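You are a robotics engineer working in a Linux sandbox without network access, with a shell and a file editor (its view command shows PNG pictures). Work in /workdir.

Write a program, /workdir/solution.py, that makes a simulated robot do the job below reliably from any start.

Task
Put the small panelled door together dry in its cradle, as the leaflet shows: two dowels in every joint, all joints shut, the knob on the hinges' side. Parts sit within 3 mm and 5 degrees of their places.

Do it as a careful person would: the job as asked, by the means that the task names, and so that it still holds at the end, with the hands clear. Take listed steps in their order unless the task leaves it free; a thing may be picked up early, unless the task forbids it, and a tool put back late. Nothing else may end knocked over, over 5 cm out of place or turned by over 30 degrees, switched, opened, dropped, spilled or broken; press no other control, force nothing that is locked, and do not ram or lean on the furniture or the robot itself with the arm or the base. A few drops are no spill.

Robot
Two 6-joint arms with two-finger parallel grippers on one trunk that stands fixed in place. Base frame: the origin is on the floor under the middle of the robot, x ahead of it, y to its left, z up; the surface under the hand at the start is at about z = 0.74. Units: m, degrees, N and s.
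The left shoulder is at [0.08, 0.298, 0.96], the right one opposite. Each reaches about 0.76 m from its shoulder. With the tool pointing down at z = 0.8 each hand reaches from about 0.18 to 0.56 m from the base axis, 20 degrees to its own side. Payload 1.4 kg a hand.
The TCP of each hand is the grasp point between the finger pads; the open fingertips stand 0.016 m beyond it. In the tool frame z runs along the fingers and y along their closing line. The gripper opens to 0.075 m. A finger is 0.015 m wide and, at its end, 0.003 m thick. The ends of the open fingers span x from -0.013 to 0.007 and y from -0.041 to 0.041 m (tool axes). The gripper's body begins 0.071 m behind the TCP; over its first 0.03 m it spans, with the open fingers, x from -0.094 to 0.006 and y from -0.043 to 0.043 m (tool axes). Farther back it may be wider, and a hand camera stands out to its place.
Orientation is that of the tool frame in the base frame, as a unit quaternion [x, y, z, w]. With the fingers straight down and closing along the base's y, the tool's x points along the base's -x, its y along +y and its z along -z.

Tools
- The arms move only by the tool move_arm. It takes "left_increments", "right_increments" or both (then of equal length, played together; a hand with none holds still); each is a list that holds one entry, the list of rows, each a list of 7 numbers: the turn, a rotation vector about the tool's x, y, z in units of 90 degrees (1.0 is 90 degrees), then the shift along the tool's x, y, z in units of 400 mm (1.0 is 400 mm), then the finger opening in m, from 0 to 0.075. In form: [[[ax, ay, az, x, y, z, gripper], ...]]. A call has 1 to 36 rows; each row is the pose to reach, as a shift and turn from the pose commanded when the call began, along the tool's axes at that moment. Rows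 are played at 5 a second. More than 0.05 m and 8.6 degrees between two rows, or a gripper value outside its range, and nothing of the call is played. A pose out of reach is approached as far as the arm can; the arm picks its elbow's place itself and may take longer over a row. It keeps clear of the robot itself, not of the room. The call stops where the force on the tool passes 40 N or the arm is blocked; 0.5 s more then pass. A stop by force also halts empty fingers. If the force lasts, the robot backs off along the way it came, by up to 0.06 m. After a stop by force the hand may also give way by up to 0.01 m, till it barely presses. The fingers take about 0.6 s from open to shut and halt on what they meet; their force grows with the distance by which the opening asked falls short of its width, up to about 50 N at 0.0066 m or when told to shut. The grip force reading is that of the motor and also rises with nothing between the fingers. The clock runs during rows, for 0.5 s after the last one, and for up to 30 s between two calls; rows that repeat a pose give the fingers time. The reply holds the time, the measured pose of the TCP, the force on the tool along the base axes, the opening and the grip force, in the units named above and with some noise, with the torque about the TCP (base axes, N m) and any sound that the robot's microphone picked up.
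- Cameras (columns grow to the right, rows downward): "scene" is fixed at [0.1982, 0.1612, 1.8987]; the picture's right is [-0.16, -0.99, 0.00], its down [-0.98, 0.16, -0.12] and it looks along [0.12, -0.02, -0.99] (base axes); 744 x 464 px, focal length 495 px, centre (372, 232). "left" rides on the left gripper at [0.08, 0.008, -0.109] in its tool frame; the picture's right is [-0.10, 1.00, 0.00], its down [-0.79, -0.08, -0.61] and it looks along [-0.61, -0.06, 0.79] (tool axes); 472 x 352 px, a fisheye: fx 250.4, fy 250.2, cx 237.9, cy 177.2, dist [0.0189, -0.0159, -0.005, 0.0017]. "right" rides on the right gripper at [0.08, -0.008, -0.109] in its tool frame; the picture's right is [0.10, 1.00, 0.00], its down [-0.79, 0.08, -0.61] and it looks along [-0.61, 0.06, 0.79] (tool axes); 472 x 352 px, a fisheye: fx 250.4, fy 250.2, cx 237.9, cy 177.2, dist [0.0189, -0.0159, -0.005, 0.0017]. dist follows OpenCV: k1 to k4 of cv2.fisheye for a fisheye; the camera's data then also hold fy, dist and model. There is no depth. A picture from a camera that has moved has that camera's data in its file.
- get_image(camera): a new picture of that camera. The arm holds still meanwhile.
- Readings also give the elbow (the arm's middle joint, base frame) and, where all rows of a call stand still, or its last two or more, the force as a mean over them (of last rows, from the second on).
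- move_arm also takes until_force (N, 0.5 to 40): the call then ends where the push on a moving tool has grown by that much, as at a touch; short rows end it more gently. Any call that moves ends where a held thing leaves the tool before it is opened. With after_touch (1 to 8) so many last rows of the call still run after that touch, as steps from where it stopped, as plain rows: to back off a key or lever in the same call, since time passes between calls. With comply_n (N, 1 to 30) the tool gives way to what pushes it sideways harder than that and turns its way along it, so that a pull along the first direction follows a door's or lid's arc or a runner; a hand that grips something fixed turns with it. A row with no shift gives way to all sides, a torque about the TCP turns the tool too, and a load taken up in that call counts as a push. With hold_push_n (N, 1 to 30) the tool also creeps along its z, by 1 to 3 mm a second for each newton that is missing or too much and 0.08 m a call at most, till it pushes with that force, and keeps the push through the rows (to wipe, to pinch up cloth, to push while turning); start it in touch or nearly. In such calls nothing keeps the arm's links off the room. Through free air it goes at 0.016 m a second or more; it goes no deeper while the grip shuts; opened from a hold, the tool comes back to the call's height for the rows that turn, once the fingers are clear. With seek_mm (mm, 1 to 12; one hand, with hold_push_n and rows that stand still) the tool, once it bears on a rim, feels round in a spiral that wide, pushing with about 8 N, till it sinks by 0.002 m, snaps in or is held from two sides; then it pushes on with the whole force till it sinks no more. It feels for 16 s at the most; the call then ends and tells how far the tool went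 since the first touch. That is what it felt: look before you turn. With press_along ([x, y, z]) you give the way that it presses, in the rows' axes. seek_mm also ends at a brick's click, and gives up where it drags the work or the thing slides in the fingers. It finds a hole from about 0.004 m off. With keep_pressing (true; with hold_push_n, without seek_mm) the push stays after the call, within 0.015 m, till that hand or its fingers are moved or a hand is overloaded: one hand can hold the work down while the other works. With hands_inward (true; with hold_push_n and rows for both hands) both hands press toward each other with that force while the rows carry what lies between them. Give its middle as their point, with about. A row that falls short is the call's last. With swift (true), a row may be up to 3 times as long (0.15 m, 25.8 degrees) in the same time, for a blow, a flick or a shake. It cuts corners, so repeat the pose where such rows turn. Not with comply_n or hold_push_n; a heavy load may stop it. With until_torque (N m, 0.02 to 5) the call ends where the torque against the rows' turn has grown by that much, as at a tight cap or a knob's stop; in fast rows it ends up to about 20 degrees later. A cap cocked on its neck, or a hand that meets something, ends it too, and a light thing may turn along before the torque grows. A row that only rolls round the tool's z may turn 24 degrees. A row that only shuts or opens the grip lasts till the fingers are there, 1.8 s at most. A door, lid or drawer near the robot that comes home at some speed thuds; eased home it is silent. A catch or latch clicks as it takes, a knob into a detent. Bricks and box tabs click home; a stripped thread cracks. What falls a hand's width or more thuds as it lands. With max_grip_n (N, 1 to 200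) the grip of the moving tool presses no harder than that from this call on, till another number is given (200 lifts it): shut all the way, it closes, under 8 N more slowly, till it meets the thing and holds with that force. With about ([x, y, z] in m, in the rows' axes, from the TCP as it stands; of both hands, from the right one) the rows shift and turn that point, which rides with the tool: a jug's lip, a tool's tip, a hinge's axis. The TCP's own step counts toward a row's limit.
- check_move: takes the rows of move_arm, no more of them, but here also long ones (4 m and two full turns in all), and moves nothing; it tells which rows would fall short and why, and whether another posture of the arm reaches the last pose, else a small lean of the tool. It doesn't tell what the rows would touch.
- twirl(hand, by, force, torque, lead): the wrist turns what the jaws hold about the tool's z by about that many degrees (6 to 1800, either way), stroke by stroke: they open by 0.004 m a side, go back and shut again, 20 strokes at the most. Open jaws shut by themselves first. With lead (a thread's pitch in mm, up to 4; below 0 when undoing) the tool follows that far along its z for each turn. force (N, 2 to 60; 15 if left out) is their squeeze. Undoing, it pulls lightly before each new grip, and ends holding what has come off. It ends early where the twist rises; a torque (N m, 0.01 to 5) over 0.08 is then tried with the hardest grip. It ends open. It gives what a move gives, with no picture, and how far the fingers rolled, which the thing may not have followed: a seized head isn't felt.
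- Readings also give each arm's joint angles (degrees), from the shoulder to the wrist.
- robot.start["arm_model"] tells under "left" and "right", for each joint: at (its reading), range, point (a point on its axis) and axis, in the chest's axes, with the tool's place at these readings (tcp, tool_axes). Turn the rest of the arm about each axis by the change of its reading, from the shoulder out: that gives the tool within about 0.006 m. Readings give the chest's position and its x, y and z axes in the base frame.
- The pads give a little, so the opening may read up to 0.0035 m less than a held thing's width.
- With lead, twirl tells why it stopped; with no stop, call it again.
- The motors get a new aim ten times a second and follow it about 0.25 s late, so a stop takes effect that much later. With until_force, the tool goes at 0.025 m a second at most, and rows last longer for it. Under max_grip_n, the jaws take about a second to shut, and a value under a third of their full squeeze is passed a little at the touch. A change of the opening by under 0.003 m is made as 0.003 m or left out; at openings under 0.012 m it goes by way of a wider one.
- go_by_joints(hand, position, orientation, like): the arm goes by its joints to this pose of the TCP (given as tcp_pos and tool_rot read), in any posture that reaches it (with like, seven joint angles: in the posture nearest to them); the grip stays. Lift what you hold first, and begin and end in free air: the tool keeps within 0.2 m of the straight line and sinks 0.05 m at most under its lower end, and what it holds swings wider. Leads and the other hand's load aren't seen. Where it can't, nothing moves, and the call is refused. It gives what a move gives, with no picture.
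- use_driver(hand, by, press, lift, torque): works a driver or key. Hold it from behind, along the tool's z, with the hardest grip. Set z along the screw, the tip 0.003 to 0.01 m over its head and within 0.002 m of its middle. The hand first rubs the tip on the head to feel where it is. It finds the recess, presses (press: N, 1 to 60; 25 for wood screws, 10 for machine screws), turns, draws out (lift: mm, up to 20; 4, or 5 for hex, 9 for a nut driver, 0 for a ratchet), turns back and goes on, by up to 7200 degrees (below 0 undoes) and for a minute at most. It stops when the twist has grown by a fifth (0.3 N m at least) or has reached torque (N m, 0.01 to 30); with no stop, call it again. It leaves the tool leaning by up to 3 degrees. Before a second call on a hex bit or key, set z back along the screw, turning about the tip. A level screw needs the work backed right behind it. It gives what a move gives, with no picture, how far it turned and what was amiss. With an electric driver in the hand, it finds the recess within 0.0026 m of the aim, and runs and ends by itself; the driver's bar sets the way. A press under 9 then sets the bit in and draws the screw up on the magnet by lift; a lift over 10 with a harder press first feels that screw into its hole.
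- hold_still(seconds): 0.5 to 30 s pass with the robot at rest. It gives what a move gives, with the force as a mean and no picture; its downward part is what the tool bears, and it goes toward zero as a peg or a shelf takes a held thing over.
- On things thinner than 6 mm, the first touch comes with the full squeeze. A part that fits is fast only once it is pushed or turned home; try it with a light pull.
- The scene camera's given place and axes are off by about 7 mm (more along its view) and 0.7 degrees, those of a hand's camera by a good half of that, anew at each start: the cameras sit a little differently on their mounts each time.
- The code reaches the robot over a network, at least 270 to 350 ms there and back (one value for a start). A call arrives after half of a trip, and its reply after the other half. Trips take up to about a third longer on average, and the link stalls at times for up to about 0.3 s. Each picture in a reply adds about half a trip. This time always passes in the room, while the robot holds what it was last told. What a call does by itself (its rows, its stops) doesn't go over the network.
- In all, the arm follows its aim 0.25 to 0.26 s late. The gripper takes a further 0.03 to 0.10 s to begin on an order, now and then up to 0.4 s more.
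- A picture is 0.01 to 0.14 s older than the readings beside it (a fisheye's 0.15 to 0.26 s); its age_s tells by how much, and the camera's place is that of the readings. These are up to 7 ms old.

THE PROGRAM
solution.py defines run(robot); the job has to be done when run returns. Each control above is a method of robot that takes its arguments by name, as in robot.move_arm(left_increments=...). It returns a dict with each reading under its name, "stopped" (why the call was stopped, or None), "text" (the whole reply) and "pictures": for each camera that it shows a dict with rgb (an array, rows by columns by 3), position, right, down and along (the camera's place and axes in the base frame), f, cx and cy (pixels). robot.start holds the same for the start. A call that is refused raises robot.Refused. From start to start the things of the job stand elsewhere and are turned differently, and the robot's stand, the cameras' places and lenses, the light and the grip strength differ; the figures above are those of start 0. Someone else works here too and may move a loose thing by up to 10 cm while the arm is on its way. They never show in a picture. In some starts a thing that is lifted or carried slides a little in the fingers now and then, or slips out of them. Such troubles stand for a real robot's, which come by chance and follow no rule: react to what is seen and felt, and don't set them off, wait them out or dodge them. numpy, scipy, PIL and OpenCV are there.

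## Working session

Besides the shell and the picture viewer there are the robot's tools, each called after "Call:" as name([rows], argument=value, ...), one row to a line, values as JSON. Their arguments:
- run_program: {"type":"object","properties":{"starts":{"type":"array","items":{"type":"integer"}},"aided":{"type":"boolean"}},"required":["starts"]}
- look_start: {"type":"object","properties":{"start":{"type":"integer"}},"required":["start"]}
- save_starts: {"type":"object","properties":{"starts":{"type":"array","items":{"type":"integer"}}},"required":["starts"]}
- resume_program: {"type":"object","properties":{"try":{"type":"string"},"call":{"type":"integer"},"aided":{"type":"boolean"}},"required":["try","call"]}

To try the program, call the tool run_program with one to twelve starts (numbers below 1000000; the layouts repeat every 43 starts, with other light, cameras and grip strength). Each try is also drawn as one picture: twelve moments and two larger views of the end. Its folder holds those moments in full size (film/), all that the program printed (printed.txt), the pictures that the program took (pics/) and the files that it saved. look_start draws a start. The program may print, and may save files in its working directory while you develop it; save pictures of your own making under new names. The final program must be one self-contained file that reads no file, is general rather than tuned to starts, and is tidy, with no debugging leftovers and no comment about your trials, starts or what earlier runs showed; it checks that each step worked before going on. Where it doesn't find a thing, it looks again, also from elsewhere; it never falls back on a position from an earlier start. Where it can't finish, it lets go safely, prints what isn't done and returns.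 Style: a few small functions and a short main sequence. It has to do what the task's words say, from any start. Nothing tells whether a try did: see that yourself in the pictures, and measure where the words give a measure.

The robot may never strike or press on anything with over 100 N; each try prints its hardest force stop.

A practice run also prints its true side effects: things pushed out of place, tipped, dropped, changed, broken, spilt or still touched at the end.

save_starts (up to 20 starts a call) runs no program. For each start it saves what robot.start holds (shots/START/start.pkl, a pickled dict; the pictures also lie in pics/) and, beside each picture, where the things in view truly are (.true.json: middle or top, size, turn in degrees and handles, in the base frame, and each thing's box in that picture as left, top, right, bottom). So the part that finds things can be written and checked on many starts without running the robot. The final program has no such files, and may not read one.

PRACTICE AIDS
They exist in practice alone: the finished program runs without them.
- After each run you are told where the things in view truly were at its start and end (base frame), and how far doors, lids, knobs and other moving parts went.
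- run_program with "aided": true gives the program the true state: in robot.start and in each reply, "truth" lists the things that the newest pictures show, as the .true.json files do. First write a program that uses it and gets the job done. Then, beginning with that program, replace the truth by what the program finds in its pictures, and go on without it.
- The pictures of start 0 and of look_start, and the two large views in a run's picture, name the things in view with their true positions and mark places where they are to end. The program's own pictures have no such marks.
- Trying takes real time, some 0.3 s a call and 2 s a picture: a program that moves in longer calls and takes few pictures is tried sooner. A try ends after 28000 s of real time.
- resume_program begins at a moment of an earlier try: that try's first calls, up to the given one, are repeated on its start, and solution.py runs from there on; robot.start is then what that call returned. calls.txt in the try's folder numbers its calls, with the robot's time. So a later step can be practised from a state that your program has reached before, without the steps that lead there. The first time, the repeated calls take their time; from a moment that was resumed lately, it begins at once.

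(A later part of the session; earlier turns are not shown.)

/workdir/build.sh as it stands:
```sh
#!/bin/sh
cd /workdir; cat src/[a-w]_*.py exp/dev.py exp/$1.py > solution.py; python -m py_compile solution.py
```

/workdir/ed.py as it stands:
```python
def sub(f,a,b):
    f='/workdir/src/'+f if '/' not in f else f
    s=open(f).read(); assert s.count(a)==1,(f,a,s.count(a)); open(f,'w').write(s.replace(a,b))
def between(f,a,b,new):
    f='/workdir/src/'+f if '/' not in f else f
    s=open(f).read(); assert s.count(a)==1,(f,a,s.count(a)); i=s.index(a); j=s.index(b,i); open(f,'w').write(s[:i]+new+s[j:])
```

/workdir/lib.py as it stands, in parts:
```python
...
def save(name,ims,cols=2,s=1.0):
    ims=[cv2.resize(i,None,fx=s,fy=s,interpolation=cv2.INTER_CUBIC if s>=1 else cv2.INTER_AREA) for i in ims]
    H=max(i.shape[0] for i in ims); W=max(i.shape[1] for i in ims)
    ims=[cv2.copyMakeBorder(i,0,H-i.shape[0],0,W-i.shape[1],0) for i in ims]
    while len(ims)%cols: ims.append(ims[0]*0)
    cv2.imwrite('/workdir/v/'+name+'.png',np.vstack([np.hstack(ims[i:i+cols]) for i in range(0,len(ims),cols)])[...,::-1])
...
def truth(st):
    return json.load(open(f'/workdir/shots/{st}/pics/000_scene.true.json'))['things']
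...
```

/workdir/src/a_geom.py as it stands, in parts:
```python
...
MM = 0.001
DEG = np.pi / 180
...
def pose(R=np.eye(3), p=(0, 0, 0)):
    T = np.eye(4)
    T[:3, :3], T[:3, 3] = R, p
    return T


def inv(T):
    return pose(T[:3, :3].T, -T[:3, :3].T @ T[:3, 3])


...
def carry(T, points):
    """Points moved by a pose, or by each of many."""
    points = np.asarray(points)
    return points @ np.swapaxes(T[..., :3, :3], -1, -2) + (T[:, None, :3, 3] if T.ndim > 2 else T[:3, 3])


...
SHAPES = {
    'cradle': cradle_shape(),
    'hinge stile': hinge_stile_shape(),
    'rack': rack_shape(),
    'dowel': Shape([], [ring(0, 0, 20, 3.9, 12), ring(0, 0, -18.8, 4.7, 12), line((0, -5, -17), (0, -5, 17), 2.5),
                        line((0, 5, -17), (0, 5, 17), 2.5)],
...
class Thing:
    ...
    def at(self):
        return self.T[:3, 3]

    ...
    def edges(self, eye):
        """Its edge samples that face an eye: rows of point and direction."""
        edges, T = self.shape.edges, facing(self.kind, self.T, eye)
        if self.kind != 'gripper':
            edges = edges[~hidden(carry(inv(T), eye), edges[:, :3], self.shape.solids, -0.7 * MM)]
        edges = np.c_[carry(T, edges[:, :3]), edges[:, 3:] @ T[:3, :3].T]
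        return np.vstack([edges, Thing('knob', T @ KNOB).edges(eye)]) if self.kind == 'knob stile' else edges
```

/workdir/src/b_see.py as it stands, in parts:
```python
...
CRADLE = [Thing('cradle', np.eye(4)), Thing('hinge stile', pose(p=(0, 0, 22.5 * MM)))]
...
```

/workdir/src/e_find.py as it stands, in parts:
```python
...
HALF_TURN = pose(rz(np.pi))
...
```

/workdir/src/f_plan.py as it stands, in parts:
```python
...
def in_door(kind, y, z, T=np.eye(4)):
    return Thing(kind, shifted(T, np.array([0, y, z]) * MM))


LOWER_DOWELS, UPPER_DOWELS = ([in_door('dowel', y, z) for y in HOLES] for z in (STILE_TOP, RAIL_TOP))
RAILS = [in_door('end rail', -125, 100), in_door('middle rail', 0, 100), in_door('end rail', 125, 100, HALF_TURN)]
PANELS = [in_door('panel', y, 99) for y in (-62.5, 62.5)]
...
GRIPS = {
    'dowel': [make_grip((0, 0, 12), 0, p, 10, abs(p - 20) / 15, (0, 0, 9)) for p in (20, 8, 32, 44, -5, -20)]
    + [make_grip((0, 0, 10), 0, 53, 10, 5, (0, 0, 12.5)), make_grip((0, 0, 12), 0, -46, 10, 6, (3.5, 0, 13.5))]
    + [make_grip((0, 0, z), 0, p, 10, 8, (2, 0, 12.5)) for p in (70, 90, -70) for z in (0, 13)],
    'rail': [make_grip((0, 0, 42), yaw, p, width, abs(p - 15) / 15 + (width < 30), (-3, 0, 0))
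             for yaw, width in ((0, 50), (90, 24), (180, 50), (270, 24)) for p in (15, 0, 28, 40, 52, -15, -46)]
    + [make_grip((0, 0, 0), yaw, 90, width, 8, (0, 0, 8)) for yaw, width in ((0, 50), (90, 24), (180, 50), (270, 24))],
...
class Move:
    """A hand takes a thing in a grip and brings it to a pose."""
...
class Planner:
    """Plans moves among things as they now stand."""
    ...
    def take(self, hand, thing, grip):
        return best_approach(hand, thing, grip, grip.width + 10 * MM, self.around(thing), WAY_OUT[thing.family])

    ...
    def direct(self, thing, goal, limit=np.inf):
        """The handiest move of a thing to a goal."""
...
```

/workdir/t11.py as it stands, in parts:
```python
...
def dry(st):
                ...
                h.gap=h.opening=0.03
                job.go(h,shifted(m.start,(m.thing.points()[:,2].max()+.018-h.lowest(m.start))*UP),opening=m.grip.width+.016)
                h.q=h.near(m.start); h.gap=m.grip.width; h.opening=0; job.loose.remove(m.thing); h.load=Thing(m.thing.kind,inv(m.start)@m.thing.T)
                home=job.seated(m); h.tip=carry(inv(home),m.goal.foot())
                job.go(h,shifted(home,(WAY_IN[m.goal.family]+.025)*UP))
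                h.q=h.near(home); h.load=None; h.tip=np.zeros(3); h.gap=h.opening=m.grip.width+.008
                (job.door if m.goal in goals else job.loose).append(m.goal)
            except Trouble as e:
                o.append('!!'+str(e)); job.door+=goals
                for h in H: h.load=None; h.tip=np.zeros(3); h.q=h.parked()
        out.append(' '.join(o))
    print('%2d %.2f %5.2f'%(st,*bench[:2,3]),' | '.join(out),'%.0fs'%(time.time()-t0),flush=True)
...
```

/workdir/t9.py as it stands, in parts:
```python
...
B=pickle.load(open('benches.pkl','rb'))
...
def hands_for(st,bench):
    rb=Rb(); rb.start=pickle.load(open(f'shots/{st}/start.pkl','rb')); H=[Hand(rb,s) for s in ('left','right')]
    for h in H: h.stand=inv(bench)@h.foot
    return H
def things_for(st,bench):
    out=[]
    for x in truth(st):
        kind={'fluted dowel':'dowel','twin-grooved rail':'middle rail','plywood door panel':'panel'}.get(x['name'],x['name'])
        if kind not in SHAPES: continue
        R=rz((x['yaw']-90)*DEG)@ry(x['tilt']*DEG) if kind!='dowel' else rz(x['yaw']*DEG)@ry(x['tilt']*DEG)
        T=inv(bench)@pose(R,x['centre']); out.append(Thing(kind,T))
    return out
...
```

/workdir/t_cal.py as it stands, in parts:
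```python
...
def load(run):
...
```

```bash
cd /workdir; cat > t19.py <<'E'
from t9 import *
def setup(st):
    bench=pose(p=(*B[st][:2,3],.74)); H=hands_for(st,bench); T=things_for(st,bench)
    ks=[k for k in T if k.kind=='knob stile'][0]
    if (ks.T[0,0]>0)==(st in (3,5,11,12,14,30,37,39)): ks.T=ks.T@HALF_TURN
    ks.T[:3,3]+=ks.T[:3,0]*0.011
    return H,[k for k in T if k.kind!='hinge stile'],[*CRADLE,Thing('trunk',inv(bench))],bench
def gd(g): G=g.T; return 'y%d p%d z%d'%(np.arctan2(-G[0,1],G[1,1])/DEG,np.arcsin(G[2,0]*-1)/DEG,G[2,3]/MM)+' %d'%(G[1,3]/MM)
def show(P,t,fn):
    for h in P.hands:
        c=sorted(((fn(h,t,g)[0]+g.cost,gd(g)) for g in GRIPS[t.family]))
        print('   ',h.side[0],[(round(float(a),1),b) for a,b in c if a<1e9][:9])
if __name__=='__main__':
  for st in (3,26,32):
    H,T,F,b=setup(st); pp=[k for k in T if k.kind=='panel']; P=Planner(H,F+RAILS+pp)
    for k in pp: print(st,'panel',carry(b,k.at),'yaw %.0f'%(np.arctan2(k.T[1,0],k.T[0,0])/DEG)); show(P,k,P.take)
    for k in PANELS: print(st,'goal',k.at); show(P,k,P.put)
E
python t19.py
```

```text
3 panel [0.51 0.44 0.81] yaw 155
    l [(1.3, 'y90 p8 z45 0'), (1.5, 'y90 p16 z45 0'), (1.6, 'y90 p8 z45 -12'), (1.6, 'y90 p8 z45 12'), (1.8, 'y90 p8 z30 0'), (1.8, 'y90 p0 z45 0'), (1.8, 'y90 p16 z45 12'), (1.8, 'y90 p16 z45 -12'), (1.9, 'y90 p24 z45 0')]
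    r []
3 panel [0.46 0.33 0.81] yaw 155
    l [(1.4, 'y90 p8 z45 0'), (1.7, 'y90 p8 z45 -12'), (1.7, 'y90 p16 z45 0'), (1.7, 'y90 p0 z45 0'), (1.7, 'y90 p8 z45 12'), (1.9, 'y90 p8 z30 0'), (1.9, 'y90 p0 z45 -12'), (2.0, 'y90 p16 z45 12'), (2.0, 'y90 p16 z45 -12')]
    r []
3 goal [ 0.   -0.06  0.1 ]
    l [(11.4, 'y90 p-39 z42 0'), (12.3, 'y90 p-39 z42 -12'), (14.0, 'y90 p-32 z42 0'), (14.1, 'y90 p-39 z42 -24'), (14.3, 'y90 p-32 z42 -12'), (18.4, 'y90 p-24 z42 -12'), (25.8, 'y90 p-24 z42 0'), (29.7, 'y90 p-24 z42 -24')]
    r [(11.8, 'y90 p-39 z42 0'), (13.1, 'y90 p-39 z42 -12'), (14.8, 'y90 p-32 z42 0'), (15.4, 'y90 p-32 z42 -12'), (22.1, 'y90 p-24 z42 -12'), (27.5, 'y90 p-24 z42 0')]
3 goal [0.   0.06 0.1 ]
    l [(9.6, 'y90 p-39 z42 -12'), (9.7, 'y90 p32 z20 0'), (10.0, 'y90 p-39 z42 -24'), (10.1, 'y90 p-39 z42 0'), (10.4, 'y90 p24 z15 0'), (10.5, 'y90 p24 z5 0'), (10.7, 'y90 p24 z30 0'), (10.8, 'y90 p-32 z42 -12'), (11.5, 'y90 p24 z30 -12')]
    r []
26 panel [0.49 0.54 0.81] yaw 171
    l [(1.4, 'y90 p8 z45 0'), (1.6, 'y90 p16 z45 0'), (1.7, 'y90 p8 z45 -12'), (1.9, 'y90 p8 z30 0'), (1.9, 'y90 p16 z45 12'), (1.9, 'y90 p16 z45 -12'), (2.0, 'y90 p24 z45 0'), (2.1, 'y90 p16 z30 0'), (2.2, 'y90 p8 z30 -12')]
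    r []
26 panel [0.47 0.42 0.81] yaw 171
    l [(1.5, 'y90 p8 z45 0'), (1.8, 'y90 p8 z45 -12'), (1.8, 'y90 p16 z45 0'), (1.8, 'y90 p0 z45 0'), (1.8, 'y90 p8 z45 12'), (2.0, 'y90 p8 z30 0'), (2.0, 'y90 p0 z45 -12'), (2.1, 'y90 p16 z45 12'), (2.1, 'y90 p16 z45 -12')]
    r []
26 goal [ 0.   -0.06  0.1 ]
    l [(9.6, 'y90 p-39 z42 0'), (9.6, 'y90 p-39 z42 -12'), (10.6, 'y90 p-39 z42 -24'), (11.7, 'y90 p-32 z42 -12'), (12.2, 'y90 p-32 z42 0'), (13.2, 'y90 p32 z20 0'), (14.1, 'y90 p-24 z42 -12'), (20.1, 'y90 p-16 z45 -12'), (22.0, 'y90 p-24 z42 -24')]
    r []
26 goal [0.   0.06 0.1 ]
    l [(10.4, 'y90 p32 z20 0'), (10.5, 'y90 p24 z15 0'), (10.6, 'y90 p24 z5 0'), (10.6, 'y90 p24 z30 0'), (11.6, 'y90 p24 z30 -12'), (11.7, 'y90 p24 z45 0'), (11.8, 'y90 p16 z15 -12'), (11.9, 'y90 p16 z30 -12'), (12.1, 'y90 p16 z30 0')]
    r []
32 panel [0.37 0.21 0.81] yaw 168
    l [(1.8, 'y90 p8 z45 0'), (2.0, 'y90 p0 z45 0'), (2.1, 'y90 p8 z45 12'), (2.1, 'y90 p8 z45 -12'), (2.2, 'y90 p16 z45 0'), (2.3, 'y90 p0 z45 -12'), (2.3, 'y90 p-8 z45 0'), (2.4, 'y90 p8 z30 0'), (2.4, 'y90 p0 z45 12')]
    r []
32 panel [0.34 0.09 0.81] yaw 168
    l [(1.4, 'y90 p8 z45 0'), (1.6, 'y90 p0 z45 0'), (1.7, 'y90 p8 z45 12'), (1.7, 'y90 p8 z45 -12'), (1.8, 'y90 p16 z45 0'), (1.9, 'y90 p-8 z45 0'), (1.9, 'y90 p8 z30 0'), (1.9, 'y90 p0 z45 12'), (2.0, 'y90 p0 z45 -12')]
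    r [(1.1, 'y90 p8 z45 0'), (1.3, 'y90 p16 z45 0'), (1.4, 'y90 p8 z45 -12'), (1.5, 'y90 p24 z45 0'), (1.6, 'y90 p16 z45 -12'), (1.6, 'y90 p16 z45 12'), (1.7, 'y90 p8 z30 0'), (1.8, 'y90 p16 z30 0'), (1.8, 'y90 p24 z45 12')]
32 goal [ 0.   -0.06  0.1 ]
    l []
    r [(9.8, 'y90 p32 z20 0'), (9.9, 'y90 p24 z15 0'), (10.0, 'y90 p24 z5 0'), (10.4, 'y90 p-39 z42 -24'), (10.5, 'y90 p-39 z42 -12'), (10.5, 'y90 p24 z30 0'), (11.0, 'y90 p-39 z42 0'), (11.1, 'y90 p24 z45 0'), (11.2, 'y90 p-32 z42 -12')]
32 goal [0.   0.06 0.1 ]
    l []
    r [(9.9, 'y90 p-39 z42 0'), (10.5, 'y90 p-39 z42 -12'), (11.6, 'y90 p-39 z42 -24'), (12.6, 'y90 p-32 z42 0'), (12.6, 'y90 p-32 z42 -12'), (15.3, 'y90 p-24 z42 -12'), (18.5, 'y90 p32 z20 0'), (23.6, 'y90 p-24 z42 0'), (23.8, 'y90 p-24 z42 -24')]
```

```bash
cd /workdir; cat > t20.py <<'E'
from t19 import *
for st in (3,26,32,38):
    H,T,F,b=setup(st); pp=[k for k in T if k.kind=='panel']
    for k in pp:
      for both in (1,0):
        P=Planner(H,F+RAILS+(pp if both else [k]))
        print(st,carry(b,k.at),'both'*both,[[(h.side[0],gd(g)[4:],round(float(c),1)) for g in GRIPS['panel'][-10:] for c in [P.take(h,k,g)[0]] if c<1e9] for h in H])
E
python t20.py
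```

```text
3 [0.51 0.44 0.81] both [[], []]
3 [0.51 0.44 0.81]  [[('l', 'p32 z20 0', 0.8)], []]
3 [0.46 0.33 0.81] both [[('l', 'p32 z20 0', 1.1), ('l', 'p-24 z42 0', 2.3), ('l', 'p-24 z42 -12', 2.4), ('l', 'p-24 z42 -24', 2.6), ('l', 'p-32 z42 0', 2.3), ('l', 'p-32 z42 -12', 2.4), ('l', 'p-32 z42 -24', 2.6), ('l', 'p-39 z42 0', 2.4), ('l', 'p-39 z42 -12', 2.5), ('l', 'p-39 z42 -24', 2.7)], []]
3 [0.46 0.33 0.81]  [[('l', 'p32 z20 0', 1.1), ('l', 'p-24 z42 0', 1.3), ('l', 'p-24 z42 -12', 1.2), ('l', 'p-24 z42 -24', 1.1), ('l', 'p-32 z42 0', 2.3), ('l', 'p-32 z42 -12', 2.4), ('l', 'p-32 z42 -24', 2.6), ('l', 'p-39 z42 0', 2.4), ('l', 'p-39 z42 -12', 2.5), ('l', 'p-39 z42 -24', 2.6)], []]
26 [0.49 0.54 0.81] both [[], []]
26 [0.49 0.54 0.81]  [[('l', 'p32 z20 0', 0.9)], []]
26 [0.47 0.42 0.81] both [[('l', 'p32 z20 0', 1.2), ('l', 'p-24 z42 0', 2.1), ('l', 'p-24 z42 -12', 2.1), ('l', 'p-24 z42 -24', 2.2), ('l', 'p-32 z42 0', 2.1), ('l', 'p-32 z42 -12', 2.2), ('l', 'p-32 z42 -24', 2.3), ('l', 'p-39 z42 0', 2.2), ('l', 'p-39 z42 -12', 2.3), ('l', 'p-39 z42 -24', 2.4)], []]
26 [0.47 0.42 0.81]  [[('l', 'p32 z20 0', 1.2), ('l', 'p-24 z42 0', 2.1), ('l', 'p-24 z42 -12', 2.1), ('l', 'p-24 z42 -24', 1.4), ('l', 'p-32 z42 0', 2.1), ('l', 'p-32 z42 -12', 2.2), ('l', 'p-32 z42 -24', 2.3), ('l', 'p-39 z42 0', 2.2), ('l', 'p-39 z42 -12', 2.3), ('l', 'p-39 z42 -24', 2.4)], []]
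32 [0.37 0.21 0.81] both [[('l', 'p32 z20 0', 2.0), ('l', 'p-24 z42 0', 1.3), ('l', 'p-24 z42 -12', 1.3), ('l', 'p-24 z42 -24', 1.3), ('l', 'p-32 z42 0', 1.3), ('l', 'p-32 z42 -12', 1.3), ('l', 'p-32 z42 -24', 1.4), ('l', 'p-39 z42 0', 1.4), ('l', 'p-39 z42 -12', 1.4), ('l', 'p-39 z42 -24', 1.5)], []]
32 [0.37 0.21 0.81]  [[('l', 'p32 z20 0', 2.0), ('l', 'p-24 z42 0', 1.1), ('l', 'p-24 z42 -12', 1.1), ('l', 'p-24 z42 -24', 1.2), ('l', 'p-32 z42 0', 1.2), ('l', 'p-32 z42 -12', 1.2), ('l', 'p-32 z42 -24', 1.2), ('l', 'p-39 z42 0', 1.2), ('l', 'p-39 z42 -12', 1.3), ('l', 'p-39 z42 -24', 1.3)], [('r', 'p32 z20 0', 0.7)]]
32 [0.34 0.09 0.81] both [[('l', 'p-24 z42 0', 1.0), ('l', 'p-24 z42 -12', 1.0), ('l', 'p-24 z42 -24', 1.0), ('l', 'p-32 z42 0', 1.1), ('l', 'p-32 z42 -12', 1.1), ('l', 'p-32 z42 -24', 1.1), ('l', 'p-39 z42 0', 2.6), ('l', 'p-39 z42 -12', 1.4), ('l', 'p-39 z42 -24', 1.3)], [('r', 'p32 z20 0', 0.5)]]
32 [0.34 0.09 0.81]  [[('l', 'p32 z20 0', 1.3), ('l', 'p-24 z42 0', 1.0), ('l', 'p-24 z42 -12', 1.0), ('l', 'p-24 z42 -24', 1.0), ('l', 'p-32 z42 0', 1.1), ('l', 'p-32 z42 -12', 1.1), ('l', 'p-32 z42 -24', 1.1), ('l', 'p-39 z42 0', 2.0), ('l', 'p-39 z42 -12', 1.4), ('l', 'p-39 z42 -24', 1.3)], [('r', 'p32 z20 0', 0.5)]]
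38 [0.43 0.47 0.81] both [[('l', 'p-24 z42 -24', 3.8)], []]
38 [0.43 0.47 0.81]  [[('l', 'p32 z20 0', 0.9), ('l', 'p-24 z42 -24', 3.8)], []]
38 [0.4  0.35 0.81] both [[('l', 'p32 z20 0', 1.3), ('l', 'p-24 z42 0', 1.9), ('l', 'p-24 z42 -12', 2.0), ('l', 'p-24 z42 -24', 2.1), ('l', 'p-32 z42 0', 1.9), ('l', 'p-32 z42 -12', 2.0), ('l', 'p-32 z42 -24', 2.1), ('l', 'p-39 z42 0', 2.0), ('l', 'p-39 z42 -12', 2.1), ('l', 'p-39 z42 -24', 2.2)], []]
38 [0.4  0.35 0.81]  [[('l', 'p32 z20 0', 1.3), ('l', 'p-24 z42 0', 0.9), ('l', 'p-24 z42 -12', 0.9), ('l', 'p-24 z42 -24', 0.9), ('l', 'p-32 z42 0', 1.1), ('l', 'p-32 z42 -12', 1.0), ('l', 'p-32 z42 -24', 1.0), ('l', 'p-39 z42 0', 1.5), ('l', 'p-39 z42 -12', 1.3), ('l', 'p-39 z42 -24', 1.2)], []]
```

```bash
cd /workdir; python - <<'E'
from ed import *
between('f_plan.py',"    move = min((now.direct(*pair)","    for thing in sorted(dict(pairs)",'''    def rank(move):
        if goals[0].kind != 'panel' or move.hand is None:
            return move.cost - urge.get(move.thing, 0)
        then = Planner(hands, [t for t in things if t is not move.thing] + [move.goal])
        return move.cost + min([99] + [then.direct(t, goal).cost for t, goal in pairs if t != move.thing and goal != move.goal])

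    move = min((now.direct(*pair) for pair in pairs), default=Move(), key=rank)
''')
E
cat > t20.py <<'E'
from t19 import *
H,T,F,b=setup(9); rr=[k for k in T if 'rail' in k.kind]; P=Planner(H,F+LOWER_DOWELS+[k for k in T if k.kind!='dowel'])
for k in rr: print(k.kind,carry(b,k.at),'yaw %.0f'%(np.arctan2(k.T[1,0],k.T[0,0])/DEG)); show(P,k,P.take)
for k in RAILS: print('goal',k.at); show(P,k,P.put)
H,T,F,b=setup(3); P=Planner(H,F+RAILS+PANELS)
for k in UPPER_DOWELS: print('goal',k.at); show(P,k,P.put)
print([(k.at/MM).round().tolist() for k in T if k.kind=='dowel'])
for st in (20,21,34):
    H,T,F,b=setup(st); k=[k for k in T if k.kind=='knob stile'][0]; P=Planner(H,F+RAILS+PANELS+UPPER_DOWELS+[k])
    print(st,carry(b,k.at),'yaw %.0f'%(np.arctan2(k.T[1,0],k.T[0,0])/DEG)); show(P,k,P.take); show(P,in_door('knob stile',0,177.5),P.put)
E
python t20.py | cut -c1-230
```

```text
end rail [0.75 0.28 0.8 ] yaw 57
    l []
    r []
middle rail [0.57 0.46 0.8 ] yaw 95
    l [(2.9, 'y-90 p28 z40 2'), (2.9, 'y90 p28 z40 -2'), (4.4, 'y-90 p14 z41 2'), (4.4, 'y90 p14 z41 -2'), (7.6, 'y0 p52 z39 0'), (7.6, 'y180 p52 z39 0'), (8.4, 'y180 p39 z40 0'), (8.4, 'y0 p39 z40 0'), (9.3, 'y0 p-46 z44 0')]
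    r []
end rail [0.64 0.66 0.8 ] yaw 171
    l []
    r []
goal [ 0.   -0.12  0.1 ]
    l [(1.5, 'y0 p28 z40 0'), (2.2, 'y0 p39 z40 0'), (3.1, 'y0 p52 z39 0'), (4.5, 'y-90 p39 z40 2'), (5.1, 'y-90 p52 z39 1'), (7.9, 'y90 p-46 z44 -2'), (11.7, 'y90 p-14 z42 -2')]
    r [(2.5, 'y0 p39 z40 0'), (3.3, 'y0 p52 z39 0'), (5.3, 'y90 p52 z39 -1')]
goal [0.  0.  0.1]
    l [(0.5, 'y180 p14 z41 0'), (0.5, 'y0 p14 z41 0'), (1.3, 'y0 p28 z40 0'), (1.3, 'y180 p28 z40 0'), (2.1, 'y0 p39 z40 0'), (2.1, 'y180 p39 z40 0'), (2.9, 'y180 p52 z39 0'), (2.9, 'y0 p52 z39 0'), (3.6, 'y-90 p28 z40 2')]
    r []
goal [0.   0.12 0.1 ]
    l [(0.5, 'y180 p14 z41 0'), (1.2, 'y180 p28 z40 0'), (2.0, 'y180 p39 z40 0'), (3.0, 'y180 p52 z39 0'), (3.6, 'y90 p14 z41 -2'), (3.7, 'y-90 p14 z41 2'), (4.4, 'y-90 p0 z42 3'), (4.4, 'y90 p0 z42 -3'), (5.6, 'y-90 p-14 z42 2')]
    r []
goal [ 0.   -0.14  0.15]
    l [(5.2, 'y0 p44 z18 0'), (8.3, 'y0 p53 z17 0')]
    r [(4.1, 'y0 p32 z19 0'), (5.2, 'y0 p44 z18 0'), (7.9, 'y0 p-20 z20 0'), (8.2, 'y0 p53 z17 0'), (9.6, 'y0 p-46 z18 0'), (11.2, 'y0 p20 z20 0')]
goal [ 0.   -0.11  0.15]
    l [(5.4, 'y0 p44 z18 0'), (8.5, 'y0 p53 z17 0')]
    r [(4.4, 'y0 p32 z19 0'), (5.5, 'y0 p44 z18 0'), (8.3, 'y0 p53 z17 0'), (9.7, 'y0 p-20 z20 0'), (9.9, 'y0 p-46 z18 0')]
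goal [ 0.   -0.01  0.15]
    l [(4.4, 'y0 p32 z19 0'), (5.5, 'y0 p44 z18 0'), (8.4, 'y0 p53 z17 0'), (9.1, 'y0 p-20 z20 0'), (13.0, 'y0 p-46 z18 0')]
    r [(5.4, 'y0 p44 z18 0'), (8.5, 'y0 p53 z17 0')]
goal [0.   0.01 0.15]
    l [(4.6, 'y0 p32 z19 0'), (5.4, 'y0 p44 z18 0'), (7.4, 'y0 p-20 z20 0'), (8.7, 'y0 p53 z17 0'), (9.7, 'y0 p-46 z18 0'), (13.4, 'y0 p20 z20 0')]
    r [(5.4, 'y0 p44 z18 0'), (8.3, 'y0 p53 z17 0')]
goal [0.   0.11 0.15]
    l [(3.6, 'y0 p20 z20 0'), (4.5, 'y0 p32 z19 0'), (5.8, 'y0 p44 z18 0'), (6.2, 'y0 p-20 z20 0'), (6.4, 'y0 p-5 z20 0'), (8.6, 'y0 p53 z17 0'), (9.4, 'y0 p-46 z18 0')]
    r [(10.9, 'y0 p53 z17 0')]
goal [0.   0.14 0.15]
    l [(2.8, 'y0 p20 z20 0'), (4.1, 'y0 p32 z19 0'), (5.1, 'y0 p44 z18 0'), (5.5, 'y0 p-5 z20 0'), (6.0, 'y0 p-20 z20 0'), (8.3, 'y0 p53 z17 0'), (9.5, 'y0 p-46 z18 0')]
    r []
[[-79.0, 46.0, 20.0], [-160.0, -14.0, 20.0], [119.0, -484.0, 20.0], [-106.0, -183.0, 20.0], [137.0, -49.0, 20.0], [-200.0, -112.0, 20.0], [-64.0, -221.0, 20.0], [84.0, -494.0, 20.0], [-4.0, -414.0, 29.0], [-157.0, -72.0, 20.0]]
20 [ 0.19 -0.03  0.76] yaw 1
    l []
    r []
    l [(3.0, 'y-90 p0 z2 -26'), (3.6, 'y-90 p0 z2 -38'), (3.6, 'y-90 p14 z2 -26'), (3.8, 'y-90 p14 z2 -38'), (3.9, 'y-90 p0 z2 -50'), (4.3, 'y-90 p14 z2 -50'), (4.3, 'y-90 p29 z2 -38'), (4.3, 'y-90 p29 z2 -26'), (4.6, 'y90 p0 z2 2
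    r [(4.1, 'y90 p29 z2 26'), (4.7, 'y90 p29 z2 38'), (5.5, 'y90 p45 z2 50'), (10.9, 'y90 p29 z2 50'), (12.0, 'y90 p45 z2 26')]
21 [ 0.2  -0.2   0.76] yaw -1
    l []
    r []
    l [(3.5, 'y-90 p14 z2 -26'), (3.7, 'y-90 p14 z2 -38'), (3.7, 'y-90 p0 z2 -26'), (4.1, 'y-90 p29 z2 -38'), (4.2, 'y-90 p29 z2 -26'), (4.2, 'y-90 p14 z2 -50'), (4.7, 'y-90 p29 z2 -50'), (5.7, 'y-90 p0 z2 -38'), (5.8, 'y-90 p45 z
    r [(3.7, 'y90 p14 z2 26'), (4.0, 'y90 p29 z2 38'), (4.1, 'y90 p29 z2 26'), (4.6, 'y90 p29 z2 50'), (5.4, 'y90 p14 z2 38'), (5.6, 'y90 p45 z2 50'), (12.1, 'y90 p45 z2 26')]
34 [ 0.19 -0.08  0.76] yaw 0
    l []
    r []
    l [(2.9, 'y-90 p0 z2 -26'), (3.6, 'y-90 p0 z2 -38'), (3.6, 'y-90 p14 z2 -26'), (3.8, 'y-90 p14 z2 -38'), (3.9, 'y-90 p0 z2 -50'), (4.2, 'y-90 p14 z2 -50'), (4.3, 'y-90 p29 z2 -38'), (4.3, 'y-90 p29 z2 -26'), (4.5, 'y90 p0 z2 2
    r [(4.1, 'y90 p29 z2 26'), (4.7, 'y90 p29 z2 38'), (5.5, 'y90 p45 z2 50'), (11.4, 'y90 p29 z2 50'), (12.0, 'y90 p45 z2 26')]
```

```bash
cd /workdir; python - <<'E'
from t19 import *
import json
ims=[]
for st in (20,21,34):
    im=cv2.imread(f'shots/{st}/pics/000_scene.png')[...,::-1].copy(); c=json.load(open(f'shots/{st}/pics/000_scene.json'))
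    c=c.get('camera',c); R=np.array([c['right'],c['down'],c['along']]); 
    im=cv2.resize(im,None,fx=2,fy=2,interpolation=cv2.INTER_CUBIC)
    for p in SHAPES['trunk'].edges[:,:3]:
        l=R@(p-c['position']); u=(l[:2]/l[2]*c['f']+[c['cx'],c['cy']])*2
        cv2.circle(im,tuple(u.astype(int)),1,(0,255,0),-1)
    ims.append(cv2.resize(im,None,fx=.55,fy=.55,interpolation=cv2.INTER_AREA)); print(st,c['position'],[ (x['name'],x['centre']) for x in truth(st) if 'knob' in x['name']])
S=pickle.load(open('v/s4.pkl','rb'))
save('m',ims,2)
E
```

```text
20 [-0.1447, 0.3916, 2.2296] [('knob stile', [0.184, -0.033, 0.762])]
21 [-0.0882, -0.7213, 1.3881] [('knob stile', [0.191, -0.199, 0.762])]
34 [0.132, -0.8654, 1.1454] [('knob stile', [0.179, -0.08, 0.762])]
```

View /workdir/v/m.png

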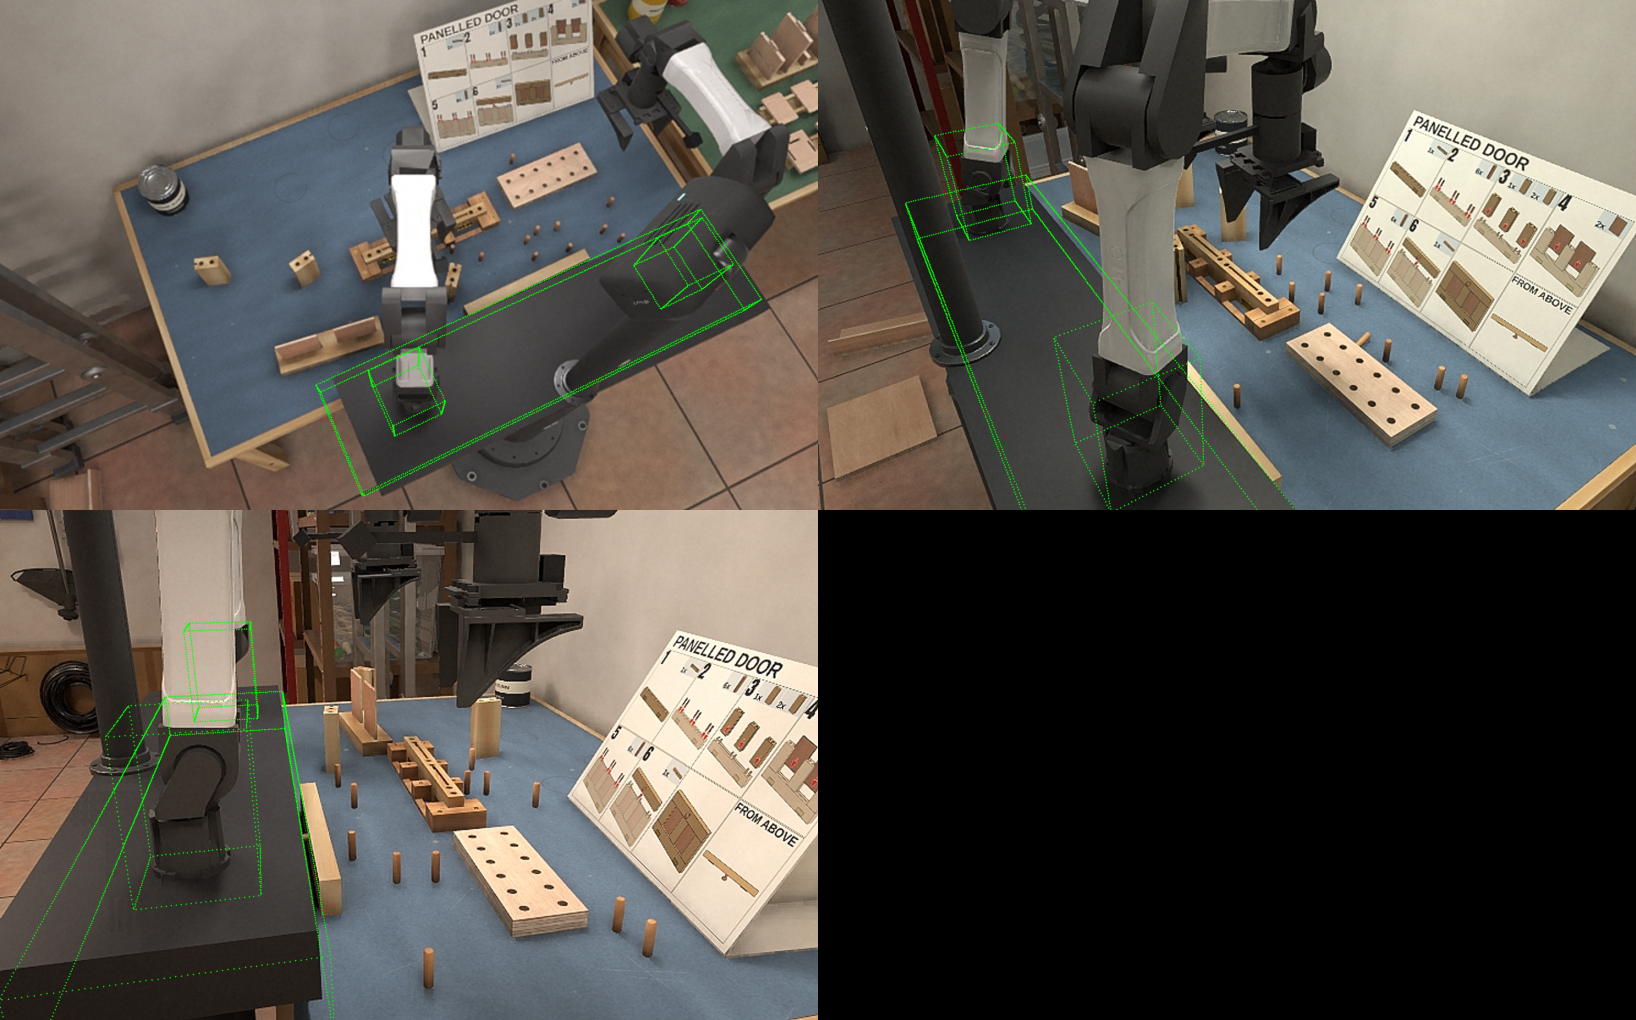

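```bash
cd /workdir; python - <<'E'
from ed import *
sub('f_plan.py',"for p in (15, 0, 28, 40, 52, -15, -46)]","for p in (15, 0, 28, 40, 52, 64, -15, -46)]")
sub('/workdir/t11.py',"o.append('!!'+str(e));","o.append('!!'+str(e)+str([(t.at/MM).round().tolist() for t in job.loose if t.family==goals[0].family])+str([g.at[1] for g in goals]));")
E
(OMP_NUM_THREADS=1 python t11.py 3 26 > v/a.txt &  OMP_NUM_THREADS=1 python t11.py 32 9 38 > v/b.txt; wait); cat v/a.txt v/b.txt
```

```text
 3 0.55  0.07 L3 L3 L3 R3 R3 L4 | L4 L1 ~eL1 R2 | L14(p-40d18) L11(p+32d40) | R5 R6 R8 !!no dowel is within reach[[137.0, -49.0, 20.0]][np.float64(0.011), np.float64(0.114), np.float64(0.136)] | R15(p-30d20) 24s
26 0.55  0.12 L9 L4 L5 R8 R6 L5 | L2 L3 R3 | L12(p-40d18) L11(p+24d45) | L3 R6 R6 L7 | L8(p+45d20) 13s
32 0.55 -0.09 R3 R3 R3 L3 R3 R6 | R5 L2 ~eL3 R1 | R19(p+32d40) R10(p+32d40) | R3 R6 R4 R16 | R7(p-30d20) 19s
 9 0.55  0.17 L5 L6 L3 L3 R9 L5 | L8 L5 ~eL6 R3 | L11(p-40d18) L12(p+24d45) | R6 R10 L9 R13 | L8(p-30d20) 19s
38 0.55  0.12 L5 R5 R6 R6 L5 L6 | L3 L1 ~eL5 L3 | L12(p-40d18) L11(p+24d45) | R5 R6 L6 R11 | L8(p+45d20) 18s
```

```bash
cd /workdir
./build.sh all; cp -r src old/src_c6b; (OMP_NUM_THREADS=1 nohup python t11.py 16 17 18 19 22 23 25 27 28 30 31 33 39 40 41 42 > v/dry.txt 2>&1 &)
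```

```text
(no output)
```

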